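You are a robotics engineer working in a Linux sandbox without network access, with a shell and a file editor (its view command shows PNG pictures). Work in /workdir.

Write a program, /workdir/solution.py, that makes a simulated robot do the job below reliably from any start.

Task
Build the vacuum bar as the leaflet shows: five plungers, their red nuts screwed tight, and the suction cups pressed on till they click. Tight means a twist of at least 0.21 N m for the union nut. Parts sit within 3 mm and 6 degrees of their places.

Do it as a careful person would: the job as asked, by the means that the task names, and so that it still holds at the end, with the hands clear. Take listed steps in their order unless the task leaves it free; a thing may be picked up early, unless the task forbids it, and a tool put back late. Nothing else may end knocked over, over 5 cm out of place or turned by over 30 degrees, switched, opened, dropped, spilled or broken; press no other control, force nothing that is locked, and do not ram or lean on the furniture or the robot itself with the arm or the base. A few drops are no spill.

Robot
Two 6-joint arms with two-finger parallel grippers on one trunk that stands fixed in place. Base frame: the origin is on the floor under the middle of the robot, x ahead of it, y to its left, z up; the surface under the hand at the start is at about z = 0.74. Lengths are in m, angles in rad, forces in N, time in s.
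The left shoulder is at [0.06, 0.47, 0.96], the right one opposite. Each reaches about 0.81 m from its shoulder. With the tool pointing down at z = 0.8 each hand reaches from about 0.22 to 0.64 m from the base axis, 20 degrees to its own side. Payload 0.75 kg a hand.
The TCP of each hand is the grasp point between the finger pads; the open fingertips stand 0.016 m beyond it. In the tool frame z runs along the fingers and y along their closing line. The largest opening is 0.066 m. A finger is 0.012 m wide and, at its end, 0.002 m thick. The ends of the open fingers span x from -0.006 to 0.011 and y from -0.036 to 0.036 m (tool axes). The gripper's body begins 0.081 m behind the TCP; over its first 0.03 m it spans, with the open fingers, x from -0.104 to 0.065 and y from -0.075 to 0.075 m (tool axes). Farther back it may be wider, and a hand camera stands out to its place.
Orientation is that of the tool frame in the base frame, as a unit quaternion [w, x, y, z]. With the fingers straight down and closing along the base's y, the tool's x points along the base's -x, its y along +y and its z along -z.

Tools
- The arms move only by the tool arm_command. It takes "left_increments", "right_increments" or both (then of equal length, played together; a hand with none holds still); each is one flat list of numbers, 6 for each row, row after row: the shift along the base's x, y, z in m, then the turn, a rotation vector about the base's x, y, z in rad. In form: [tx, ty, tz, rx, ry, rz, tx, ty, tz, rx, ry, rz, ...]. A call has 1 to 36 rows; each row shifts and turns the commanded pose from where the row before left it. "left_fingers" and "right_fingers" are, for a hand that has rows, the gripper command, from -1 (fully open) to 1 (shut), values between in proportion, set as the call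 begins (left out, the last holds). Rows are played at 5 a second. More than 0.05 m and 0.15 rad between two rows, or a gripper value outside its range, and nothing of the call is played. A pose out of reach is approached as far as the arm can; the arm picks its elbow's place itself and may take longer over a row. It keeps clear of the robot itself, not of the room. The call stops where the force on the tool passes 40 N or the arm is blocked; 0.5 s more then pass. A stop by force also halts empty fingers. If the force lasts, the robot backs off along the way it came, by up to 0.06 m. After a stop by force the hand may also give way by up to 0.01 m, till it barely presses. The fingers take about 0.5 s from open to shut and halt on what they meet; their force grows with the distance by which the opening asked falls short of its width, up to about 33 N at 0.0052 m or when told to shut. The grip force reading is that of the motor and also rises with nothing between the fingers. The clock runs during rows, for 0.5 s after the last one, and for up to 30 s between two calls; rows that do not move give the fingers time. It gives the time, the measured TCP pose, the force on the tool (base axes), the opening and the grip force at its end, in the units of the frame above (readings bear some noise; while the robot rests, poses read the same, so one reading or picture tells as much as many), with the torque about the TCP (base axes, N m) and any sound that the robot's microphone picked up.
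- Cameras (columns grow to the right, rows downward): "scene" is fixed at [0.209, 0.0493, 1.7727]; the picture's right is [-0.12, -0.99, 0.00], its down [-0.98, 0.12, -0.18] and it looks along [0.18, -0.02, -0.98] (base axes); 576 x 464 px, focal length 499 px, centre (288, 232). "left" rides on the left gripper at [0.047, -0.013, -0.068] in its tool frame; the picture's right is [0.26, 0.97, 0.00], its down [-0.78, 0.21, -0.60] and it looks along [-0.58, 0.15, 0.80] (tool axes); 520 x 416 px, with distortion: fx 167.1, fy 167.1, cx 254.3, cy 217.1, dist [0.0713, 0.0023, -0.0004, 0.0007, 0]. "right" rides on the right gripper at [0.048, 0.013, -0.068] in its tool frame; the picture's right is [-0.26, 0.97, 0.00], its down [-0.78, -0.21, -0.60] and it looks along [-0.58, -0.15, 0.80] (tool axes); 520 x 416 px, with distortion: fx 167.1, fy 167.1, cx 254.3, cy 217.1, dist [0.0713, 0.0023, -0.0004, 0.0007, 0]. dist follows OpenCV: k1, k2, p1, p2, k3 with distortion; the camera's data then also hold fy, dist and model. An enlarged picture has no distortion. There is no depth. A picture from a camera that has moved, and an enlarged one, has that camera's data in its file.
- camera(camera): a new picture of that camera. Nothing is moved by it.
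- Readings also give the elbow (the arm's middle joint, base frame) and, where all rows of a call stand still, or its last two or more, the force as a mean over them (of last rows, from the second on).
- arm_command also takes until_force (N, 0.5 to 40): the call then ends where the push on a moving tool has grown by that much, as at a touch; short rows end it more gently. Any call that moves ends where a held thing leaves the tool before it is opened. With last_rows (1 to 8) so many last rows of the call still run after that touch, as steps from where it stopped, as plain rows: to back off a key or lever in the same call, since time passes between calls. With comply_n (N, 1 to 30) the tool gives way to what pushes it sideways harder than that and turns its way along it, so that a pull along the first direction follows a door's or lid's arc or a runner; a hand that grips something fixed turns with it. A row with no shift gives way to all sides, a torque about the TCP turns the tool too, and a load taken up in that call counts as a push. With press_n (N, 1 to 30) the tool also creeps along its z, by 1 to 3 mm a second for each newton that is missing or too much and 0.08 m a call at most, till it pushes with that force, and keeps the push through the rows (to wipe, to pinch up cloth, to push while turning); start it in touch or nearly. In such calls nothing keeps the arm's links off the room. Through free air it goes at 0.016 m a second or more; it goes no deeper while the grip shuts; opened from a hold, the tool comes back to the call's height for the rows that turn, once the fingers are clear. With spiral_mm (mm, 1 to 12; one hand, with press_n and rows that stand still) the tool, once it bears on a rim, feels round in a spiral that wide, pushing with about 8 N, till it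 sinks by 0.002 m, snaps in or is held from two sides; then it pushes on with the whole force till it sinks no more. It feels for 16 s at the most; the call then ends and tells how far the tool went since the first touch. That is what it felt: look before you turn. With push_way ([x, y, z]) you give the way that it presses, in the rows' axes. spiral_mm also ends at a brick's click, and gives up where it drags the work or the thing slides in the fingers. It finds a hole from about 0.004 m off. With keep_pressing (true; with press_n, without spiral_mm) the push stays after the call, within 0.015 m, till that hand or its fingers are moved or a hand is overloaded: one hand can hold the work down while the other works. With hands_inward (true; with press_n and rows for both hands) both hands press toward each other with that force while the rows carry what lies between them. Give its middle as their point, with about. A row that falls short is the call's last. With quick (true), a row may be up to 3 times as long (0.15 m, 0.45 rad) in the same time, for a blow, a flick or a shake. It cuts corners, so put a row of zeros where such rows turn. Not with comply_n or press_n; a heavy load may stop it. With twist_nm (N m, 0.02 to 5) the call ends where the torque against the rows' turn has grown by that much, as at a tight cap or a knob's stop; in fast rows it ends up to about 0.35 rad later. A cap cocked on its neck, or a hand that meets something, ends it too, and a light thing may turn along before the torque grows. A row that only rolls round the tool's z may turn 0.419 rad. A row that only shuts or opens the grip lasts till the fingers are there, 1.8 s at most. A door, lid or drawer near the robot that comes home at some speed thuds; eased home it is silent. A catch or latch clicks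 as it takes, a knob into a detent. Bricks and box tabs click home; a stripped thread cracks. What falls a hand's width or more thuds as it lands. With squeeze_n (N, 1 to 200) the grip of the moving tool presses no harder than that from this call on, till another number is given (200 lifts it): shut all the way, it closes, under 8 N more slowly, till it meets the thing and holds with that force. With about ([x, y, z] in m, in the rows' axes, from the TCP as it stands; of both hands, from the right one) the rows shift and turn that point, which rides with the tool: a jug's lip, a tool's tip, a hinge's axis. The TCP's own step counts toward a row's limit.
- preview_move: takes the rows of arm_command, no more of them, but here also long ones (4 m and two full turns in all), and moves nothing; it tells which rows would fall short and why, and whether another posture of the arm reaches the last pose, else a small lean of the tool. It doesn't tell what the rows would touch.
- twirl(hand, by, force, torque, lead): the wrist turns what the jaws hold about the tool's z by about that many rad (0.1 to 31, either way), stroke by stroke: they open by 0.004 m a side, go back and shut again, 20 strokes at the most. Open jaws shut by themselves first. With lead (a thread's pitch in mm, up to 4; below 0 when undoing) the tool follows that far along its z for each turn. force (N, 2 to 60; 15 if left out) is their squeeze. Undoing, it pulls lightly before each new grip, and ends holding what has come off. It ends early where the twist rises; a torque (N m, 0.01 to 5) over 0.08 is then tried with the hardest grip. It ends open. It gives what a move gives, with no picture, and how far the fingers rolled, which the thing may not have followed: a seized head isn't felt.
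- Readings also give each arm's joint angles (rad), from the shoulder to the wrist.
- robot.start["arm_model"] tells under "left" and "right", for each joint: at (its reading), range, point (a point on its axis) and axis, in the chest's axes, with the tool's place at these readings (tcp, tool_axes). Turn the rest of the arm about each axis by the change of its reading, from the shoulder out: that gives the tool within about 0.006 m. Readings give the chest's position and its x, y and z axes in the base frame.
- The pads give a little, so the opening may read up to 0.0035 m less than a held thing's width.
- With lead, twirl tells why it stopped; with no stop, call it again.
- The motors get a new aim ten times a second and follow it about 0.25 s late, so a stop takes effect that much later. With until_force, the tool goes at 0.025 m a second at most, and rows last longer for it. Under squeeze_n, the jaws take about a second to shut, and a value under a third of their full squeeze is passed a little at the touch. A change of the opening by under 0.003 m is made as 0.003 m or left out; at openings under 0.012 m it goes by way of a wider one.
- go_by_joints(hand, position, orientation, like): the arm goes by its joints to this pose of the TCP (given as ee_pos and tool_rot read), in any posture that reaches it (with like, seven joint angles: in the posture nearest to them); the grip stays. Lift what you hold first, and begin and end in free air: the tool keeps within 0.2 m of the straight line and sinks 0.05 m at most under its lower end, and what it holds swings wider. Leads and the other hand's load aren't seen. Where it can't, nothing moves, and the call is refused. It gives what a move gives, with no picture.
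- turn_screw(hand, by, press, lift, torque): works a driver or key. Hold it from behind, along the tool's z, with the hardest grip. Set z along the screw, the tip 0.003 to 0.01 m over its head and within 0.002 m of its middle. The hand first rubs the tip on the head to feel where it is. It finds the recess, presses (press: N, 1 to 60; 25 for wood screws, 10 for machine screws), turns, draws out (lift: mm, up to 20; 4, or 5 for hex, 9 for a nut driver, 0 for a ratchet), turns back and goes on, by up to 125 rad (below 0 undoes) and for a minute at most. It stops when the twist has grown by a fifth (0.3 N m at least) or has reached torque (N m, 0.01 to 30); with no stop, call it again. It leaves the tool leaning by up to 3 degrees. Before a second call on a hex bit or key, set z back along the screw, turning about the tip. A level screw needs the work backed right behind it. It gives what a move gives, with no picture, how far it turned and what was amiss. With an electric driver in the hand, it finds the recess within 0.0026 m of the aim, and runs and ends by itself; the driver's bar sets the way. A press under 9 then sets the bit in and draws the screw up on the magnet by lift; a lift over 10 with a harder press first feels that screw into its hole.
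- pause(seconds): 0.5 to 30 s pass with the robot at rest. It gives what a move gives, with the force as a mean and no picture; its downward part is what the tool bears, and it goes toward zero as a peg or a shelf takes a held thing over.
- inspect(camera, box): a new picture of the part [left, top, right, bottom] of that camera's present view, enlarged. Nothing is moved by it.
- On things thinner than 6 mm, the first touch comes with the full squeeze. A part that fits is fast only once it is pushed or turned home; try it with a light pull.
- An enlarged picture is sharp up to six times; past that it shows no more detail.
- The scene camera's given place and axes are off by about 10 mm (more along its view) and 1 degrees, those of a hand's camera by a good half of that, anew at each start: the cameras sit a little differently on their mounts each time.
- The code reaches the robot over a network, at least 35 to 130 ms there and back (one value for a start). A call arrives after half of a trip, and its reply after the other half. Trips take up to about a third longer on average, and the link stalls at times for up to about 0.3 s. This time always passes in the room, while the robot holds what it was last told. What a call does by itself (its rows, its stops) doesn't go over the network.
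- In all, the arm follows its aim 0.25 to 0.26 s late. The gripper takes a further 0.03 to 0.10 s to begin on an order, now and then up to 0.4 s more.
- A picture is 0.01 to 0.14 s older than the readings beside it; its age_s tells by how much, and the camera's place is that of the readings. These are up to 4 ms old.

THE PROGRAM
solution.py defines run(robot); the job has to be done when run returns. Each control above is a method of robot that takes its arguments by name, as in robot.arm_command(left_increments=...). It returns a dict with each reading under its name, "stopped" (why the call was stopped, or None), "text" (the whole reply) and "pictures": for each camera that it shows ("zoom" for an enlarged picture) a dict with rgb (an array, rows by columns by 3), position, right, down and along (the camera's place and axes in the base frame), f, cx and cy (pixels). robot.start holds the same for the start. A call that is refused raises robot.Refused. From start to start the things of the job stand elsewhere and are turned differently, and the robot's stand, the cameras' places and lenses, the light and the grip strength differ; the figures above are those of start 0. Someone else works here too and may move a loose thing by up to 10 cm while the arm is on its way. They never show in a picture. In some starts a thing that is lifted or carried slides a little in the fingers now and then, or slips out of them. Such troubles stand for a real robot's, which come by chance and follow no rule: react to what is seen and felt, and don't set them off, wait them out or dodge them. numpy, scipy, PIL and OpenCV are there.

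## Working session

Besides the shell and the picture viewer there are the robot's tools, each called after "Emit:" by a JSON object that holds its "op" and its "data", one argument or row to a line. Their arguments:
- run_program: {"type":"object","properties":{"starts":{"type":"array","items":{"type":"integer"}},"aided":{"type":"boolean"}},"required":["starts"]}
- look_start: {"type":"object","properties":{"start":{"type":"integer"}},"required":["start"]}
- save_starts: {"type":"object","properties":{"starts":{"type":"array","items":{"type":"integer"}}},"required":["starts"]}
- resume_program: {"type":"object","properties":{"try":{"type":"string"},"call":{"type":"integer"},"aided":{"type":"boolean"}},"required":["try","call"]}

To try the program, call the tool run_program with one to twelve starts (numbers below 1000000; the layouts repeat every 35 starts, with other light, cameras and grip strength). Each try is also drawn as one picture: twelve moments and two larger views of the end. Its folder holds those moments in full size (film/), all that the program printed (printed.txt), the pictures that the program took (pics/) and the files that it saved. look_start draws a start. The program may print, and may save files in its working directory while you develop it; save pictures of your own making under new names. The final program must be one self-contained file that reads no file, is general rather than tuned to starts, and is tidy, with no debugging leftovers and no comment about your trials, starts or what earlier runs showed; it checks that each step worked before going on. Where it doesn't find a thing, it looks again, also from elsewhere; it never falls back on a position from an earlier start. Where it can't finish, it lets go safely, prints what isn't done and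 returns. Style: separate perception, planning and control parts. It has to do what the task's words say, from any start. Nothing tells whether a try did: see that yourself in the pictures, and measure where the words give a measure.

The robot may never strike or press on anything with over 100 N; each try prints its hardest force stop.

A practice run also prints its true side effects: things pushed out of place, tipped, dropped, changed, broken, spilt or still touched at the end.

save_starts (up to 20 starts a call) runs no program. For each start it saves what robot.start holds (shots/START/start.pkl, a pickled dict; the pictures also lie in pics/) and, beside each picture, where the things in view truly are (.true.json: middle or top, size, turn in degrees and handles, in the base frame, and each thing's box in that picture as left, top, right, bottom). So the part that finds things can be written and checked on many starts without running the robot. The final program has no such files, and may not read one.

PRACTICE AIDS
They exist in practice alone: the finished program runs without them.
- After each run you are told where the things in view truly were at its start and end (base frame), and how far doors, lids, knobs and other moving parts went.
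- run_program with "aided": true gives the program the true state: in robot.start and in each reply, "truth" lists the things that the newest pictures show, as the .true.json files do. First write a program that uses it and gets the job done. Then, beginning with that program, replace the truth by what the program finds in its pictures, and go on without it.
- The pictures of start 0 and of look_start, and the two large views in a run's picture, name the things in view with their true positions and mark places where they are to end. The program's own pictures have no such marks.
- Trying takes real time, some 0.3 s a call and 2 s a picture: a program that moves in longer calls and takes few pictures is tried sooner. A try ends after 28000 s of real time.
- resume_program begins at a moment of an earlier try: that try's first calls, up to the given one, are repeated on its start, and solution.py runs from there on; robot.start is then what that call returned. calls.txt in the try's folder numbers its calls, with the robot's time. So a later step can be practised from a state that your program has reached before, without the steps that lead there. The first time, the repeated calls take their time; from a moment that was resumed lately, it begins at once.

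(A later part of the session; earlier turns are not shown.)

```bash
cd /workdir && cat src/b_view.py src/c_shapes.py src/e_fit.py src/f_detect.py
```

```text
# ======================================================================
# Perception: pictures and edges
# ======================================================================

class View:
    """One picture with its camera. Pixel coordinates are array indices."""

    def __init__(self, picture):
        self.rgb = np.asarray(picture["rgb"], np.uint8)
        self.size = np.array(self.rgb.shape[1::-1])
        self.f = float(picture["f"])
        self.centre = np.array([picture["cx"], picture["cy"]], float) - 0.5
        self.dist = np.asarray(picture.get("dist", np.zeros(5)), float)
        axes = np.array([picture["right"], picture["down"], picture["along"]]).T
        self.read_pose = Pose(picture["position"], Rotation.from_matrix(axes).as_matrix())
        self.smooth = cv2.GaussianBlur(self.rgb.astype(np.float32), (0, 0), 0.9)
        self.tone = 2 * np.sqrt(100 * (self.smooth + 8))  # evens out edges in light and shade

    def project(self, points):
        """Pixels of points that are given in the camera's frame."""
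        points = np.asarray(points, float)
        xy = points[..., :2] / np.maximum(points[..., 2:], 1e-4)
        if self.dist.any():
            k1, k2, p1, p2 = self.dist[:4]
            x, y = xy[..., :1], xy[..., 1:]
            r2 = np.minimum(x * x + y * y, 9.0)
            skew = [2 * p1 * x * y + p2 * (r2 + 2 * x * x), p1 * (r2 + 2 * y * y) + 2 * p2 * x * y]
            xy = xy * (1 + k1 * r2 + k2 * r2 * r2) + np.concatenate(skew, -1)
        return xy * self.f + self.centre

    def ray(self, pixels):
        """Unit rays through pixels, in the camera's frame."""
        xy = (np.asarray(pixels, float) - self.centre) / self.f
        if self.dist.any():
            xy = cv2.undistortPoints(xy.reshape(-1, 1, 2), np.eye(3), self.dist).reshape(xy.shape)
        return unit(np.concatenate([xy, np.ones_like(xy[..., :1])], -1))

    def contains(self, pixels, margin=2):
        return np.all((pixels >= margin) & (pixels <= self.size - 1 - margin), axis=-1)

    @staticmethod
    def sample(image, pixels):
        grid = np.asarray(pixels, np.float32)
        grid = grid.reshape(len(grid), -1, 2)
        values = cv2.remap(image, grid, None, cv2.INTER_LINEAR, borderMode=cv2.BORDER_REPLICATE)
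        return values.reshape(np.shape(pixels)[:-1] + image.shape[2:])

    def edges(self, pixels, normals, reach, rising=False):
        """Offset along each normal to the nearest clear edge, and that edge's strength."""
        steps = np.arange(-reach - 1.0, reach + 1.01, 0.5)
        colours = self.sample(self.tone, pixels[:, None] + steps[:, None] * normals[:, None])
        change = colours[:, 2:] - colours[:, :-2]
        slope = np.maximum(change.sum(-1), 0) / 3 ** 0.5 if rising else np.linalg.norm(change, axis=-1)
        before, here, after = slope[:, :-2], slope[:, 1:-1], slope[:, 2:]
        peaks = (here >= before) & (here > after)
        merit = peaks * np.sqrt(here) * np.exp(-(steps[2:-2] / reach) ** 2)
        best = np.arange(len(pixels)), merit.argmax(1)
        bend = np.minimum(before[best] - 2 * here[best] + after[best], -1e-6)
        offset = steps[2:-2][best[1]] + 0.25 * np.clip((before[best] - after[best]) / bend, -1, 1)
        return offset, here[best] * peaks[best]


def robust_weights(residuals, scale):
    return 1 / (1 + (residuals / scale) ** 2) ** 2


# ======================================================================
# Perception: the round parts and their outlines
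# ======================================================================

class Shape:
    """A body of revolution, given as (radius, height) corners in millimetres.

    Rims are the circles (radius, height) that show as edges; flanks are the
    stretches (radius, height, radius, height) that show against the background.
    """
    CELL = 0.1 * MM

    def __init__(self, name, corners, rims, flanks, mark, spot=0, lying=None, waist=(0, 0), home=0):
        self.name = name
        self.rims = np.array(rims, float) * MM
        self.flanks = np.array(flanks, float) * MM
        self.mark = mark * MM  # height of the point that a picture tells best
        self.spot = spot * MM  # height of the middle of its coloured part
        self.lying = lying  # on its side: the axis's angle from upright (degrees), the level of its foot
        self.grip_height, self.grip_width = np.multiply(waist, MM)  # where the fingers take it
        self.home = home * MM  # level of its foot above the bar, once it is fitted
        corners = np.array(corners, float) * MM
        self.radius, self.height = corners.max(0)
        solid = np.zeros((int(self.height / self.CELL) + 21, int(self.radius / self.CELL) + 21), np.uint8)
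        cv2.fillPoly(solid, [np.round(corners / self.CELL + [0, 10]).astype(np.int32)], 1)
        self.solid = cv2.erode(solid, np.ones((7, 7), np.uint8)).astype(bool)

    def on_side(self, azimuth):
        """The axis, and the level of the foot above the table, when it lies toward an azimuth."""
        tilt, level = self.lying
        return np.sin(tilt * DEG) * heading(azimuth) + np.cos(tilt * DEG) * UP, level * MM

    def blocks(self, points, eye):
        """Which points the body hides from the eye (all in the body's frame)."""
        reach = np.arange(0.4, 60, 0.5)[:, None] * MM
        along = points[:, None] + reach * unit(eye - points)[:, None]
        row = np.clip(np.round(along[..., 2] / self.CELL + 10), 0, self.solid.shape[0] - 1).astype(int)
        column = np.minimum(np.hypot(along[..., 0], along[..., 1]) / self.CELL, self.solid.shape[1] - 1).astype(int)
        return self.solid[row, column].any(1)

    def outline(self, eye, spacing):
        """Points and tangents of the edges that the eye sees, in the body's frame."""
        points, tangents = [], []
        for radius, height in self.rims:
            turn = np.linspace(0, 2 * np.pi, int(2 * np.pi * radius / spacing) + 4, endpoint=False)
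            points.append(np.c_[radius * np.cos(turn), radius * np.sin(turn), np.full(len(turn), height)])
            tangents.append(np.c_[-np.sin(turn), np.cos(turn), 0 * turn])
        for r0, z0, r1, z1 in self.flanks:
            grazing = (r0 + (r1 - r0) / (z1 - z0) * (eye[2] - z0)) / max(np.hypot(eye[0], eye[1]), 1e-6)
            if abs(grazing) >= 1:
                continue
            count = int((z1 - z0) * np.hypot(eye[0], eye[1]) / length(eye) / spacing) + 1
            share = (np.arange(count)[:, None] + 0.5) / count
            for side in (-1, 1):
                outward = heading(np.arctan2(eye[1], eye[0]) + side * np.arccos(grazing))
                low, high = r0 * outward + z0 * UP, r1 * outward + z1 * UP
                points.append(low + share * (high - low))
                tangents.append(np.tile(unit(high - low), (count, 1)))
        points, tangents = np.vstack(points), np.vstack(tangents)
        seen = ~self.blocks(points, eye)
        return points[seen], tangents[seen]


class Body:
    """A shape at a place: the middle of its foot and the direction of its axis."""

    def __init__(self, shape, foot, axis=UP):
        self.shape, self.foot, self.axis = shape, np.asarray(foot, float), unit(axis)

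    @classmethod
    def at_mark(cls, shape, mark, axis=UP):
        return cls(shape, mark - shape.mark * unit(axis), axis)

    def point(self, height):
        return self.foot + height * self.axis

    @property
    def mark(self):
        return self.point(self.shape.mark)

    @property
    def upright(self):
        return self.axis[2] > 0.9

    @property
    def lying(self):
        return abs(self.axis[2]) < 0.7

    @property
    def frame(self):
        return Pose(self.foot, np.c_[np.transpose(across(self.axis)), self.axis])

    def seen_from(self, pose):
        return Body(self.shape, pose.into(self.foot), self.axis @ pose.R)

    def placed_by(self, pose):
        return Body(self.shape, pose.out(self.foot), pose.R @ self.axis)

    def hides(self, points):
        """Which points it hides from an eye at the origin."""
        frame = self.frame
        eye, local = frame.into(np.zeros(3)), frame.into(points)
        rays = unit(eye - local)
        skip = np.maximum(np.sum((self.shape.height / 2 * UP - local) * rays, 1) - 30 * MM, 0)
        return self.shape.blocks(local + skip[:, None] * rays, eye)


class Outline:
    """The edges of a body (given in the camera's frame) as they fall in a view."""

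    def __init__(self, view, body, hidden=None):
        frame = body.frame
        self.pixel_size = length(body.mark) / view.f
        points, tangents = body.shape.outline(frame.into(np.zeros(3)), max(1.5 * self.pixel_size, 0.7 * MM))
        points = frame.out(points)
        pixels = view.project(points)
        along = unit(view.project(points + 1e-4 * tangents @ frame.R.T) - pixels)
        keep = view.contains(pixels) & (points[:, 2] > 0.01)
        if hidden is not None:
            keep &= ~hidden(points)
        self.share = keep.mean()
        self.points, self.pixels = points[keep], pixels[keep]
        self.normals = np.c_[along[:, 1], -along[:, 0]][keep]


class Fit:
    """A body fitted in the camera's frame, with the share of its outline that found an edge."""

    def __init__(self, view, body, score, share, information):
        self.body, self.score, self.share, self.information = body, score, share, information
        x, y, z = body.mark
        self.sighting = np.array([x / z, y / z, np.log(z)])
        sideways = np.hypot(0.25 / view.f, 0.15 * MM / z) / max(score * share / 0.5, 0.3)
        self.spread = np.array([sideways, sideways, 0.015 + sideways * z / 0.01])


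def edge_response(view, pixels, normals, shifts, blur):
    """Mean strength of well-directed edges under an outline, for each of some shifts."""
    low = np.maximum(pixels.min(0) + shifts.min(0) - 4, 0).astype(int)
    high = np.minimum(pixels.max(0) + shifts.max(0) + 5, view.size).astype(int)
    patch = cv2.GaussianBlur(view.tone[low[1]:high[1], low[0]:high[0]], (0, 0), blur)
    gx, gy = (cv2.Sobel(patch, cv2.CV_32F, *order) * (1 + blur) / 8 for order in ((1, 0), (0, 1)))
    xx, yy, xy = (gx * gx).sum(-1), (gy * gy).sum(-1), (gx * gy).sum(-1)
    field = np.dstack([xx - yy, 2 * xy]) / (xx + yy + 12.0 ** 2)[..., None]
    doubled = np.c_[normals[:, 0] ** 2 - normals[:, 1] ** 2, 2 * normals[:, 0] * normals[:, 1]]
    values = view.sample(field, pixels[None] + shifts[:, None] - low)
    return np.einsum("spk,pk->s", values, doubled) / len(pixels)


def search_body(view, body, reach, depth_reach=0.0, hidden=None):
    """Moves a body across and along the line of sight to where its outline best meets edges.

    Returns how well it does so, and the body.
    """
    best, depth = (-np.inf, body), length(body.mark)
    steps = min(int(depth_reach / depth / 0.03), 5)
    for scale in 1 + 0.03 * np.arange(-steps, steps + 1):
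        mark = body.mark * scale
        outline = Outline(view, Body.at_mark(body.shape, mark, body.axis), hidden)
        if len(outline.points) < 12:
            continue
        stride = max(1.0, 0.45 * MM / outline.pixel_size)
        count = min(int(reach / outline.pixel_size / stride) + 1, 36)
        shifts = np.mgrid[-count:count + 1, -count:count + 1].reshape(2, -1).T * stride
        shifts = shifts[np.hypot(*shifts.T) <= count * stride]
        thin = slice(None, None, len(outline.points) // 120 + 1)
        response = edge_response(view, outline.pixels[thin], outline.normals[thin], shifts, 0.6 * stride)
        if response.max() > best[0]:
            ray = view.ray(view.project(mark) + shifts[response.argmax()])
            best = response.max(), Body.at_mark(body.shape, ray * mark[2] / ray[2], body.axis)
    return best


def fit_body(view, body, depth_spread, lean_spread=0.0, hidden=None, first_reach=0.9 * MM):
    """Draws a body's outline onto the edges of a view. None if too little of it shows."""
    shape, mark, axis = body.shape, body.mark, body.axis
    sight = unit(mark)
    prior = np.zeros((6, 6))
    prior[:3, :3] = np.outer(sight, sight) / depth_spread ** 2 + np.eye(3) / 0.02 ** 2
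    prior[3:, 3:] = np.eye(3) / max(lean_spread, 1e-5) ** 2
    for reach in np.r_[np.geomspace(first_reach, 0.35 * MM, 5), 0.35 * MM]:
        outline = Outline(view, Body.at_mark(shape, mark, axis), hidden)
        if len(outline.points) < 12:
            return None
        reach = max(reach / outline.pixel_size, 1.5)
        offset, strength = view.edges(outline.pixels, outline.normals, reach)
        pull = np.stack([np.sum((view.project(outline.points + 1e-5 * way) - outline.pixels) * outline.normals, 1)
                         for way in np.eye(3)], 1) / 1e-5
        slopes = np.c_[pull, np.cross(outline.points - mark, pull)]
        trust = strength ** 2 / (strength ** 2 + 5.0 ** 2)
        gone = np.r_[mark - body.mark, rotvec(rot_between(body.axis, axis))]
        step = np.zeros(6)
        for scale in (1.5, 0.8, 0.6):
            weights = trust * robust_weights(offset - slopes @ step, scale * reach) / (0.8 * reach) ** 2
            information = slopes.T * weights @ slopes
            step = np.linalg.solve(information + prior, slopes.T @ (weights * offset) - prior @ gone)
        mark, axis = mark + step[:3], rot(step[3:]) @ axis
    score = np.mean(trust * robust_weights(offset - slopes @ step, 0.7 * reach))
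    return Fit(view, Body.at_mark(shape, mark, axis), float(score), outline.share, information)


def locate(view, guesses, reach, depth_spread, lean_spread=0.0, hidden=None):
    """The best fit that grows from any of some guesses, or None."""
    found = sorted((search_body(view, guess, reach, depth_spread, hidden) for guess in guesses), key=lambda f: -f[0])
    fits = [fit_body(view, body, depth_spread, lean_spread, hidden) for _, body in found[:3]]
    return max((fit for fit in fits if fit), key=lambda fit: fit.score, default=None)


def finger_corners(gap, side, back=35):
    """Corners of a finger's last stretch (back millimetres long) in the tool's frame."""
    corners = [(x, side * (y + gap / 2 / MM), 16 - depth)
               for depth in (0, back)
               for x in (-1.86 - 0.345 * depth, 8.01 + 0.204 * depth)
               for y in (0.03 + 0.092 * depth, 1.59 + 0.432 * depth)]
    return np.array(corners) * MM


def finger_shadow(mount, gap):
    """A test for the points (camera's frame) that lie behind the fingers."""
    hulls = []
    for side in (-1, 1):
        corners = mount.into(finger_corners(gap, side, back=55))
        flat = corners[:, :2] / corners[:, 2:]
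        hulls.append(flat[cv2.convexHull(flat.astype(np.float32), returnPoints=False).ravel()])

    def hidden(points):
        flat = points[:, :2] / np.maximum(points[:, 2:], 1e-4)
        result = np.zeros(len(points), bool)
        for hull in hulls:
            along = unit(np.roll(hull, -1, 0) - hull)
            outside = (flat[:, None] - hull) * np.c_[along[:, 1], -along[:, 0]]
            result |= outside.sum(-1).max(1) < 0.006
        return result

    return hidden


def bar_shadow(frame):
    """A test for the points that lie behind the bar, whose frame is given in the camera's."""
    eye, corners = frame.into(np.zeros(3)), np.array([[[-183, -20, 8]], [[183, 20, BAR_TOP / MM - 1.5]]]) * MM

    def hidden(points):
        local = frame.into(points)
        enter, leave = np.sort((corners - local) / (eye - local + 1e-12), axis=0)
        return np.maximum(enter.max(1), 0) < np.minimum(leave.min(1), 1)

    return hidden


def finger_outline(mount, gap):
    """Points and tangents along the outline of both fingertips, in the tool's frame."""
    points, tangents = [], []
    for side in (-1, 1):
        corners = finger_corners(gap, side)
        seen = mount.into(corners)
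        hull = cv2.convexHull((seen[:, :2] / seen[:, 2:]).astype(np.float32), returnPoints=False).ravel()
        for first, second in zip(hull, np.roll(hull, -1)):
            if min(first, second) < 4:
                edge = corners[second] - corners[first]
                count = int(np.sqrt(length(edge) / MM) * 2.2)
                points += [corners[first] + edge * (k + 0.7) / (count + 0.4) for k in range(count)]
                tangents += [unit(edge)] * count
    return np.array(points), np.array(tangents)


def fit_mount(shots, nominal, change):
    """The camera's true place on the hand, from (view, opening) pairs that show the fingers.

    Returns a score, the change from the nominal mount and its information matrix.
    """
    prior = np.diag(1 / np.r_[[7 * MM] * 3, [0.5 * DEG] * 3] ** 2)
    widest = min(view.f for view, _ in shots)
    for reach in (0.16, 0.12, 0.08, 0.05, 0.03, 0.02, 0.012, 0.008, 0.005, 0.005, 0.005):
        information, pull, scores = np.zeros((6, 6)), np.zeros(6), []
        mount = nominal.nudged(change)
        for view, gap in shots:
            if reach > 0.04 and view.f > widest:
                continue
            points, tangents = finger_outline(mount, gap)
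            pixels = view.project(mount.into(points))
            along = unit(view.project(mount.into(points + 1e-4 * tangents)) - pixels)
            normals = np.c_[along[:, 1], -along[:, 0]]
            span = max(reach * view.f, 1.5)
            offset, strength = view.edges(pixels, normals, span, rising=True)
            dark = view.sample(view.smooth, pixels + (offset[:, None] - 2.5) * normals).max(-1) < 95
            inside = view.contains(pixels, 3)
            weights = inside * dark * (strength > 6) * robust_weights(offset, 0.8 * span)
            slopes = np.stack([np.sum((view.project(nominal.nudged(change + 1e-5 * way).into(points)) - pixels)
                                      * normals, 1) for way in np.eye(6)], 1) / 1e-5
            information += slopes.T * weights @ slopes / (0.3 * span) ** 2
            pull += slopes.T @ (weights * offset) / (0.3 * span) ** 2
            scores.append(weights.sum() / max(inside.sum(), 1))
        change = change + np.linalg.solve(information + prior, pull - prior @ change)
    return min(scores), change, information


# ======================================================================
# Perception: finding things by their colours
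# ======================================================================

TABLE_COLOUR = np.array([112.0, 137.0, 117.0])
BAR_TABS = np.array([[along, side, 8] for along in (-151, 151) for side in (-33, 33)]) * MM


def white_balance(view):
    """Gains that give the table, as this camera sees it, its usual colour."""
    r, g, b = np.moveaxis(view.smooth, -1, 0)
    greenish = (g > 1.04 * r) & (g > 1.02 * b) & (g * g > 1.25 * r * b) & (g > 50)
    return TABLE_COLOUR / np.median(view.smooth[greenish], 0) if greenish.mean() > 0.02 else np.ones(3)


class Colours:
    """Masks of the colours that matter in a view."""

    def __init__(self, view, gains):
        r, g, b = np.moveaxis(view.smooth * gains + 4, -1, 0).astype(np.float32)
        self.red = (r > 1.8 * g) & (r > 1.8 * b) & (g < 1.4 * b) & (r > 40)
        self.blue = (b > 2.1 * r) & (b > 1.35 * g) & (b > 50)
        self.orange = (r > 1.4 * g) & (g > 1.7 * b) & (r > 60)
        self.table = (g > 1.11 * r) & (g < 1.5 * r) & (g > 1.06 * b) & (g < 1.35 * b) & (g > 50)
        self.grey = (np.max([r, g, b], 0) < 1.17 * np.min([r, g, b], 0)) & (g > 70) & ~self.table
        self.yellow = (np.minimum(r, g) - b) / (g + 20)
        by_orange = cv2.dilate(cv2.erode(np.uint8(self.orange), np.ones((3, 3))), np.ones((9, 9))) > 0
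        self.brassy = (r < 1.42 * g) & (r > 0.93 * g) & ~by_orange

    def brass(self, width):
        """Yellow specks that are narrower than `width` pixels."""
        speck = cv2.morphologyEx(self.yellow, cv2.MORPH_TOPHAT, disc(int(width) // 2))
        return self.brassy & (self.yellow > 0.13) & (speck > 0.13)


def on_level(camera, rays, z):
    """Where rays of a camera meet a level plane; those that miss it end far away."""
    rays = rays @ camera.R.T
    return camera.p + rays * (camera.p[2] - z) / np.maximum(-rays[..., 2:], 1e-3)


def spots(view, camera, mask, z, narrowest, widest):
    """The middles of the blobs that, taken to be at height z, have a fitting width."""
    found = []
    for contour in cv2.findContours(mask.astype(np.uint8), cv2.RETR_LIST, cv2.CHAIN_APPROX_NONE)[0]:
        if cv2.contourArea(contour, oriented=True) > 0:
            continue
        corners = contour + np.array([[-0.5, 0], [0.5, 0], [0, -0.5], [0, 0.5]])
        rays = view.ray(cv2.convexHull(corners.reshape(-1, 2).astype(np.float32))[:, 0])
        facing = axes_of(unit(rays.mean(0)), X)
        flat = rays @ facing
        middle, sides, _ = cv2.minAreaRect((flat[:, 1:] / flat[:, :1]).astype(np.float32))
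        point = on_level(camera, facing @ np.r_[1, middle], z)
        distance = length(point - camera.p)
        if narrowest < max(sides) * distance < widest and distance < 0.6:
            found.append(point)
    return found


def share_in(view, camera, mask, points):
    """The share of some points (on the last axis but one) that fall on a mask."""
    seen = camera.into(points)
    pixels = view.project(seen)
    columns, rows = np.moveaxis(np.clip(np.round(pixels), 0, view.size - 1).astype(int), -1, 0)
    return np.mean(mask[rows, columns] & view.contains(pixels, 0) & (seen[..., 2] > 0.01), -1)


def find_leads(view, camera, colours, table_z):
    """Where there seem to be parts on the table: (shape, a point in it)."""
    ring = np.array([heading(turn) for turn in np.arange(16) * np.pi / 8]) * 32 * MM
    brass = colours.brass(view.f * 18 * MM / (camera.p[2] - table_z))
    leads = []
    for shape, mask, widths in ((NUT, colours.red, (20, 62)), (CUP, colours.blue, (20, 68)), (PLUNGER, brass, (4, 16))):
        for point in spots(view, camera, mask, table_z + shape.spot, *np.multiply(widths, MM)):
            if share_in(view, camera, colours.table, point * [1, 1, 0] + table_z * UP + ring) > 0.2:
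                leads.append((shape, point))
    return leads


def find_bar(view, camera, colours, table_z):
    """The bar's (x, y, yaw) by its orange feet and grey top, roughly. None if it doesn't show."""
    tabs = (BAR_TABS[:, None] + np.array([[0, 0, 0], [9, 0, 0], [-9, 0, 0], [0, 7, 0], [0, -7, 0]]) * MM)
    top = np.array([[x, y, BAR_TOP / MM] for x in range(-170, 171, 17) for y in (-14, 14)]) * MM
    yaws = np.arange(0, 360, 1.0) * DEG
    turns = np.array([about_z(yaw) for yaw in yaws])
    best = 0.8, None
    for spot, tab in itertools.product(spots(view, camera, colours.orange, table_z + 8 * MM, 15 * MM, 45 * MM),
                                       BAR_TABS[:2]):
        middles = spot - turns @ tab
        feet, band = (np.einsum("nij,pj->npi", turns, points.reshape(-1, 3)) + middles[:, None]
                      for points in (tabs, top))
        score = (share_in(view, camera, colours.orange, feet) + share_in(view, camera, colours.grey, band)
                 - 3 * share_in(view, camera, colours.table, band))
        score = np.convolve(np.r_[score[-1], score, score[0]], [0.25, 0.5, 0.25], "valid")
        if score.max() > best[0]:
            best = score.max(), np.r_[middles[score.argmax(), :2], yaws[score.argmax()] % np.pi]
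    return best[1]


def resting(shape, camera, point, table_z, poses):
    """The bodies, one for each (axis, level) pose, whose coloured spot a camera would see at a point."""
    ray = unit(camera.into(point))
    return [Body(shape, on_level(camera, ray, table_z + level + shape.spot * axis[2]) - shape.spot * axis, axis)
            for axis, level in poses]
```

```bash
cd /workdir && cat src/i_eye.py src/z_job.py
```

```text
class Eye:
    """Looks through one hand's camera, and tells the world what it sees."""
    GOOD = 0.45  # the score from which a fit is believed

    def __init__(self, robot, world, hand):
        self.robot, self.world, self.hand = robot, world, hand
        self.lens = hand.arm.wide_view
        self.gains = white_balance(self.lens)

    def wide(self):
        return View(self.robot.camera(camera=self.hand.name)["pictures"][self.hand.name])

    def zoom(self, points, margin):
        """An enlarged picture of some points (camera's frame) and a margin round them."""
        points = np.asarray(points)
        pixels = self.lens.project(np.vstack([points + margin * way for way in (X, Y, -X, -Y)]))
        low, high, size = pixels.min(0), pixels.max(0), self.lens.size
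        half = size / 2 * np.clip(np.max((high - low) / size), 1 / 6, 0.7)
        middle = np.clip((low + high) / 2, half, size - half)
        box = [int(round(value)) for value in np.r_[middle - half, middle + half]]
        return View(self.robot.inspect(camera=self.hand.name, box=box)["pictures"]["zoom"])

    def zoom_on(self, bodies, margin):
        ends = [body.point(height) for body in bodies for height in (0, body.shape.height)]
        return self.zoom(ends, max(body.shape.radius for body in bodies) + margin)

    def expected(self, thing):
        """The body of a thing, in the camera's frame."""
        return self.world.body(thing).seen_from(self.hand.camera)

    def in_hand(self):
        """What the fingers hold, in the camera's frame."""
        return [self.hand.held.seen_from(self.world.mount(self.hand.name))] if self.hand.held else []

    def screen(self, bodies=()):
        """A test for the points behind the fingers, the bar or some bodies (all in the camera's frame)."""
        tests = [finger_shadow(self.world.mount(self.hand.name), self.hand.gap)] + [body.hides for body in bodies]
        if self.world.bar_known:
            tests.append(bar_shadow(self.hand.camera.inverse() @ self.world.bar_frame()))
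        return lambda points: np.any([test(points) for test in tests], axis=0)

    def screen_for(self, thing):
        """A test for the points of a thing that anything else hides."""
        camera, sight = self.hand.camera, unit(self.expected(thing).mark)
        others = [body.seen_from(camera) for body in self.world.bodies([thing])]
        return self.screen([body for body in others if length(cross(sight, body.mark)) < 0.06] + self.in_hand())

    def believable(self, fit, share=0.5):
        return fit is not None and fit.score > self.GOOD and fit.share > share

    def tell(self, pairs):
        self.world.update(self.hand.name, self.hand.angles, pairs)

    def calibrate(self):
        """Measures the camera's place on the hand by the fingers, at two openings."""
        shots, nominal = [], self.hand.arm.mount
        for gap in (20 * MM, MAX_GAP):
            self.hand.grip(gap, rest=3)
            tips = nominal.into(np.vstack([finger_corners(self.hand.gap, side, back=20) for side in (-1, 1)]))
            shots += [(self.wide(), self.hand.gap), (self.zoom(tips, 14 * MM), self.hand.gap)]
        score, change, information = max((fit_mount(shots, nominal, np.r_[0, 0, depth, 0, 0, 0])
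                                          for depth in (-12 * MM, 0, 12 * MM)), key=lambda fit: fit[0])
        if score > 0.5:
            self.world.take_mount(self.hand.name, change, information / 4)
        return score > 0.5

    def sight_bar(self, view):
        """Finds the bar in a wide view, and measures it by its sockets or what tops them."""
        world, camera = self.world, self.hand.camera
        rough = find_bar(view, camera, Colours(view, self.gains), world.table_z)
        if rough is None:
            return False
        state, tops = world.state.copy(), [stack[-1] for stack in world.stacks]
        state[world.bar] = rough
        fingers = finger_shadow(world.mount(self.hand.name), self.hand.gap)
        fits = [locate(view, [top.body(state).seen_from(camera)], 14 * MM, 5 * MM, hidden=fingers) for top in tops]
        pairs = [pair for pair in zip(tops, fits) if self.believable(pair[1], 0.7)]
        if len(pairs) < 2:
            return False
        tops, fits = map(list, zip(*pairs))
        if not world.bar_known or len(world.match(self.hand.name, self.hand.angles, tops, fits)) < 2:
            world.reset(world.bar, rough, [0.02, 0.02, 0.1])
        world.bar_known = True
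        self.tell(world.match(self.hand.name, self.hand.angles, tops, fits))
        return True

    def scan(self, with_bar=False):
        """Measures the known things in a wide view, and takes a closer look at any new ones."""
        world, view = self.world, self.wide()
        if with_bar or not world.bar_known:
            self.sight_bar(view)
        camera, hidden, colours = self.hand.camera, self.screen(self.in_hand()), Colours(view, self.gains)
        leads = find_leads(view, camera, colours, world.table_z)
        sockets = [stack[0] for stack in world.stacks if world.bar_known and len(stack) == 1]
        guesses = [resting(shape, camera, point, world.table_z, [(UP, 0)])[0]
                   for shape, point in leads if shape is not PLUNGER] + [world.body(socket) for socket in sockets]
        fits = [locate(view, [guess.seen_from(camera)], (12 if guess.shape is SOCKET else 4) * MM, 5 * MM,
                       hidden=hidden) for guess in guesses]
        fits = [fit for fit in fits if self.believable(fit, 0.8)]
        self.tell(world.match(self.hand.name, self.hand.angles, world.loose + sockets, fits))
        world.floor_views.append((self.hand.name, self.hand.angles, colours.table | colours.red | colours.blue))
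        for fit in fits:
            shape = fit.body.shape
            if shape is not SOCKET and not self.explained(shape, fit.body.point(shape.spot)):
                self.adopt(fit)
        for shape, point in leads:
            if world.missing(shape) and not self.explained(shape, camera.into(point)):
                self.examine(shape, camera.into(point))

    def explained(self, shape, point):
        """Whether a spot of colour (camera's frame) belongs to a known thing."""
        camera = self.hand.camera
        bodies = [body.seen_from(camera) for body in self.world.bodies()] + self.in_hand()
        known = [body.point(shape.spot) for body in bodies if body.shape is shape]
        return any(length(cross(unit(point), other)) < 0.018 for other in known)

    def examine(self, shape, point):
        """Enlarges a spot of colour (camera's frame), and adopts the part if it is one, however it lies."""
        camera, table_z = self.hand.camera, self.world.table_z
        view, hidden = self.zoom([point], 55 * MM if shape is PLUNGER else 32 * MM), self.screen()
        ends = [(UP, 0)] + [(-UP, shape.height)] * (shape is not PLUNGER)
        sides = [shape.on_side(azimuth) for azimuth in np.arange(0, 360, 10) * DEG]
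        fits = []
        for poses, lean in ((ends, 0.0), (sides, 3 * DEG)):
            guesses = [body.seen_from(camera) for body in resting(shape, camera, camera.out(point), table_z, poses)]
            fits.append(locate(view, guesses, 4 * MM, 4 * MM, lean, hidden))
        fits = [fit for fit in fits if self.believable(fit)]
        if fits:
            self.adopt(max(fits, key=lambda fit: fit.score))

    def adopt(self, fit):
        """Enters a part that lies on the table into the world."""
        shape, camera = fit.body.shape, self.hand.camera
        seen = fit.body.placed_by(camera)
        if seen.lying:
            axis, level = shape.on_side(azimuth_of(seen.axis))
        else:
            axis, level = (UP, 0) if seen.axis[2] > 0 else (-UP, shape.height)
        mark = on_level(camera, fit.body.mark, self.world.table_z + level + shape.mark * axis[2])
        self.tell([(self.world.add_part(Body.at_mark(shape, mark, axis), 0.05), fit)])

    def shows(self, thing):
        """Whether enough of a thing should be in view for measuring it."""
        return Outline(self.lens, self.expected(thing), self.screen_for(thing)).share > 0.35

    def sight(self, thing, view=None):
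        """Measures a known thing closely. False if it isn't seen where it should be."""
        world, guess, lying = self.world, self.expected(thing), self.world.body(thing).lying
        reach = np.clip(3 * world.doubt(self.hand.name, self.hand.angles, thing), 6 * MM, 12 * MM)
        fit = locate(view or self.zoom_on([guess], reach), [guess], reach, 2 * MM, lying * 4 * DEG,
                     self.screen_for(thing))
        if not self.believable(fit, 0.15):
            return False
        if lying:
            thing.axis, _ = thing.shape.on_side(azimuth_of(self.hand.camera.R @ fit.body.axis))
        if not world.match(self.hand.name, self.hand.angles, [thing], [fit]):
            world.unsettle(thing, 10 * MM)
        self.tell([(thing, fit)])
        return True

    def sight_held(self, view=None, blockers=()):
        """Measures how the held part sits in the fingers. False if it isn't seen there."""
        mount, held = self.world.mount(self.hand.name), self.hand.held
        view = view or self.zoom_on(self.in_hand(), 8 * MM)
        hidden = self.screen([self.expected(thing) for thing in blockers])
        for turns, reach in (([0], 3 * MM), (np.arange(-40, 41, 8) * DEG, 9 * MM)):
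            guesses = [held.placed_by(Pose(np.zeros(3), np.eye(3)).turned(turn * Y, PINCH)) for turn in turns]
            fit = locate(view, [guess.seen_from(mount) for guess in guesses], reach, reach / 2, 3 * DEG, hidden)
            if self.believable(fit, 0.25):
                self.hand.held = fit.body.placed_by(mount)
                return True
        return False

    def sight_both(self, thing):
        """Measures the held part and a thing on the bar in one picture. False unless the thing is seen."""
        view = self.zoom_on(self.in_hand() + [self.expected(thing)], 4 * MM)
        self.sight_held(view, [thing])
        return self.sight(thing, view)

    def seat_of(self, fitting, lowest, highest):
        """The level and the tilt with which a part is seen on its socket. None if it isn't seen there."""
        below = self.world.stacks[fitting.number][0 if fitting.shape is PLUNGER else 1]
        places = [fitting.bearing(fitting.shape, level) for level in np.arange(lowest, highest + 4 * MM, 4 * MM)]
        view = self.zoom_on([self.expected(thing) for thing in (below, places[0], places[-1])], 4 * MM)
        self.sight(below, view)
        fit = locate(view, [self.expected(place) for place in places], 4 * MM, 1.5 * MM,
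                     4 * DEG * (fitting.shape is CUP), self.screen_for(fitting))
        if not self.believable(fit, 0.25):
            return None
        camera, socket = self.hand.camera, self.world.body(fitting.bearing(SOCKET, 0.0))
        ray, to_socket = camera.R @ fit.body.foot, socket.foot - camera.p
        miss = ray * (to_socket[:2] @ ray[:2]) / (ray[:2] @ ray[:2]) - to_socket
        return (miss[2], angle_between(camera.R @ fit.body.axis, UP)) if length(miss[:2]) < 4 * MM else None


# ======================================================================
# The job
# ======================================================================

class Job:
    """Follows the leaflet: all plungers, then all nuts, then all cups."""
    # (x, y, azimuth, tilt, distance) for either hand: the first ones for the survey, the others for searching
    VIEWS = [(0.53, 0.1, 0, 25, 0.32), (0.36, 0.1, -30, 10, 0.25), (0.62, 0.12, -35, 30, 0.27),
             (0.6, 0.33, -60, 25, 0.25), (0.38, 0.35, 30, 10, 0.25)]
    SEARCH_VIEWS = [(0.55, 0.5, 0, 10, 0.24), (0.42, 0.5, -70, 15, 0.24), (0.28, 0.28, -50, 0, 0.24),
                    (0.45, 0.25, 60, 0, 0.24), (0.3, 0.0, -90, 15, 0.24), (0.5, -0.05, -50, 35, 0.26),
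                    (0.68, 0.25, -20, 30, 0.26), (0.5, 0.42, 80, 10, 0.24)]
    MISHAPS_ALLOWED = 30

    def __init__(self, robot):
        self.world = World({name: Arm(robot.start, name) for name in HANDS})
        self.planner = Planner(self.world)
        self.workers = {name: Worker(robot, self.world, self.planner, name) for name in HANDS}
        self.tight = set()  # numbers of the sockets whose nuts are tight
        self.mishaps = 0

    def use(self, name):
        """The worker of that name, with the other one out of its way."""
        for worker in self.workers.values():
            if worker.name != name:
                worker.park()
        return self.workers[name]

    def survey(self):
        for name in HANDS:
            worker = self.use(name)
            for number, view in enumerate(self.VIEWS):
                worker.travel(worker.view_pose(*view))
                if number == 0:
                    worker.eye.calibrate()
                worker.eye.scan(with_bar=number == 0)

    def search(self, found):
        """Looks from one place after another, the nearest first, till a test is passed."""
        for worker in sorted(self.workers.values(), key=lambda worker: worker.parked):
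            views = [worker.view_pose(*view) for view in self.VIEWS + self.SEARCH_VIEWS]
            if not worker.parked and not found():
                worker.eye.scan(with_bar=True)
            while views and not found():
                self.use(worker.name)
                worker.travel(views.pop(np.argmin([length(view.p - worker.hand.pose.p) for view in views])))
                worker.eye.scan(with_bar=True)
        return found()

    def step(self):
        """Does the next thing that is to be done. False if nothing is left."""
        world = self.world
        if not self.search(lambda: world.bar_known):
            raise Unfinished("the bar isn't to be seen")
        for stack in world.stacks:
            if len(stack) == 3 and stack[2].number not in self.tight:
                name, grasp, closings = self.planner.strokes(stack[2])
                self.use(name).tighten(stack[2], grasp, closings)
                self.tight.add(stack[2].number)
                return True
        for count, shape in enumerate((PLUNGER, NUT, CUP), 1):
            stacks = [stack for stack in world.stacks if len(stack) == count]
            if stacks:
                self.carry(shape, stacks)
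                return True
        return False

    def carry(self, shape, stacks):
        if not self.search(lambda: not self.world.missing(shape)) and not self.world.parts(shape):
            raise Unfinished(f"a {shape.name} isn't to be seen")
        bare = all(len(stack) == 1 for stack in self.world.stacks)
        name, lean, part, target = bare and self.planner.early_move() or self.planner.next_move(shape, stacks)
        worker = self.use(name)
        worker.pick(part, lean)
        if isinstance(target, Fitting):
            worker.fit(target)
        else:
            worker.set_down(target)

    def recover(self):
        """Gets both hands clear and empty."""
        for worker in self.workers.values():
            worker.get_clear()
            if worker.hand.held:
                worker.set_down(self.planner.nearest_rest(worker.name, worker.hand.held))

    def build(self):
        self.survey()
        troubled = False
        while True:
            try:
                if troubled:
                    self.recover()
                troubled = False
                if not self.step():
                    return
                self.planner.unrest /= 2
            except Mishap as mishap:
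                print("Going on after:", mishap)
                troubled = True
                self.mishaps += 1
                self.planner.unrest += 1
                if self.mishaps > self.MISHAPS_ALLOWED:
                    raise Unfinished(mishap)

    def finish(self):
        self.recover()
        for worker in self.workers.values():
            worker.park()


def run(robot):
    job = Job(robot)
    try:
        job.build()
    except Unfinished as reason:
        print("Not done:", reason)
    job.finish()
```

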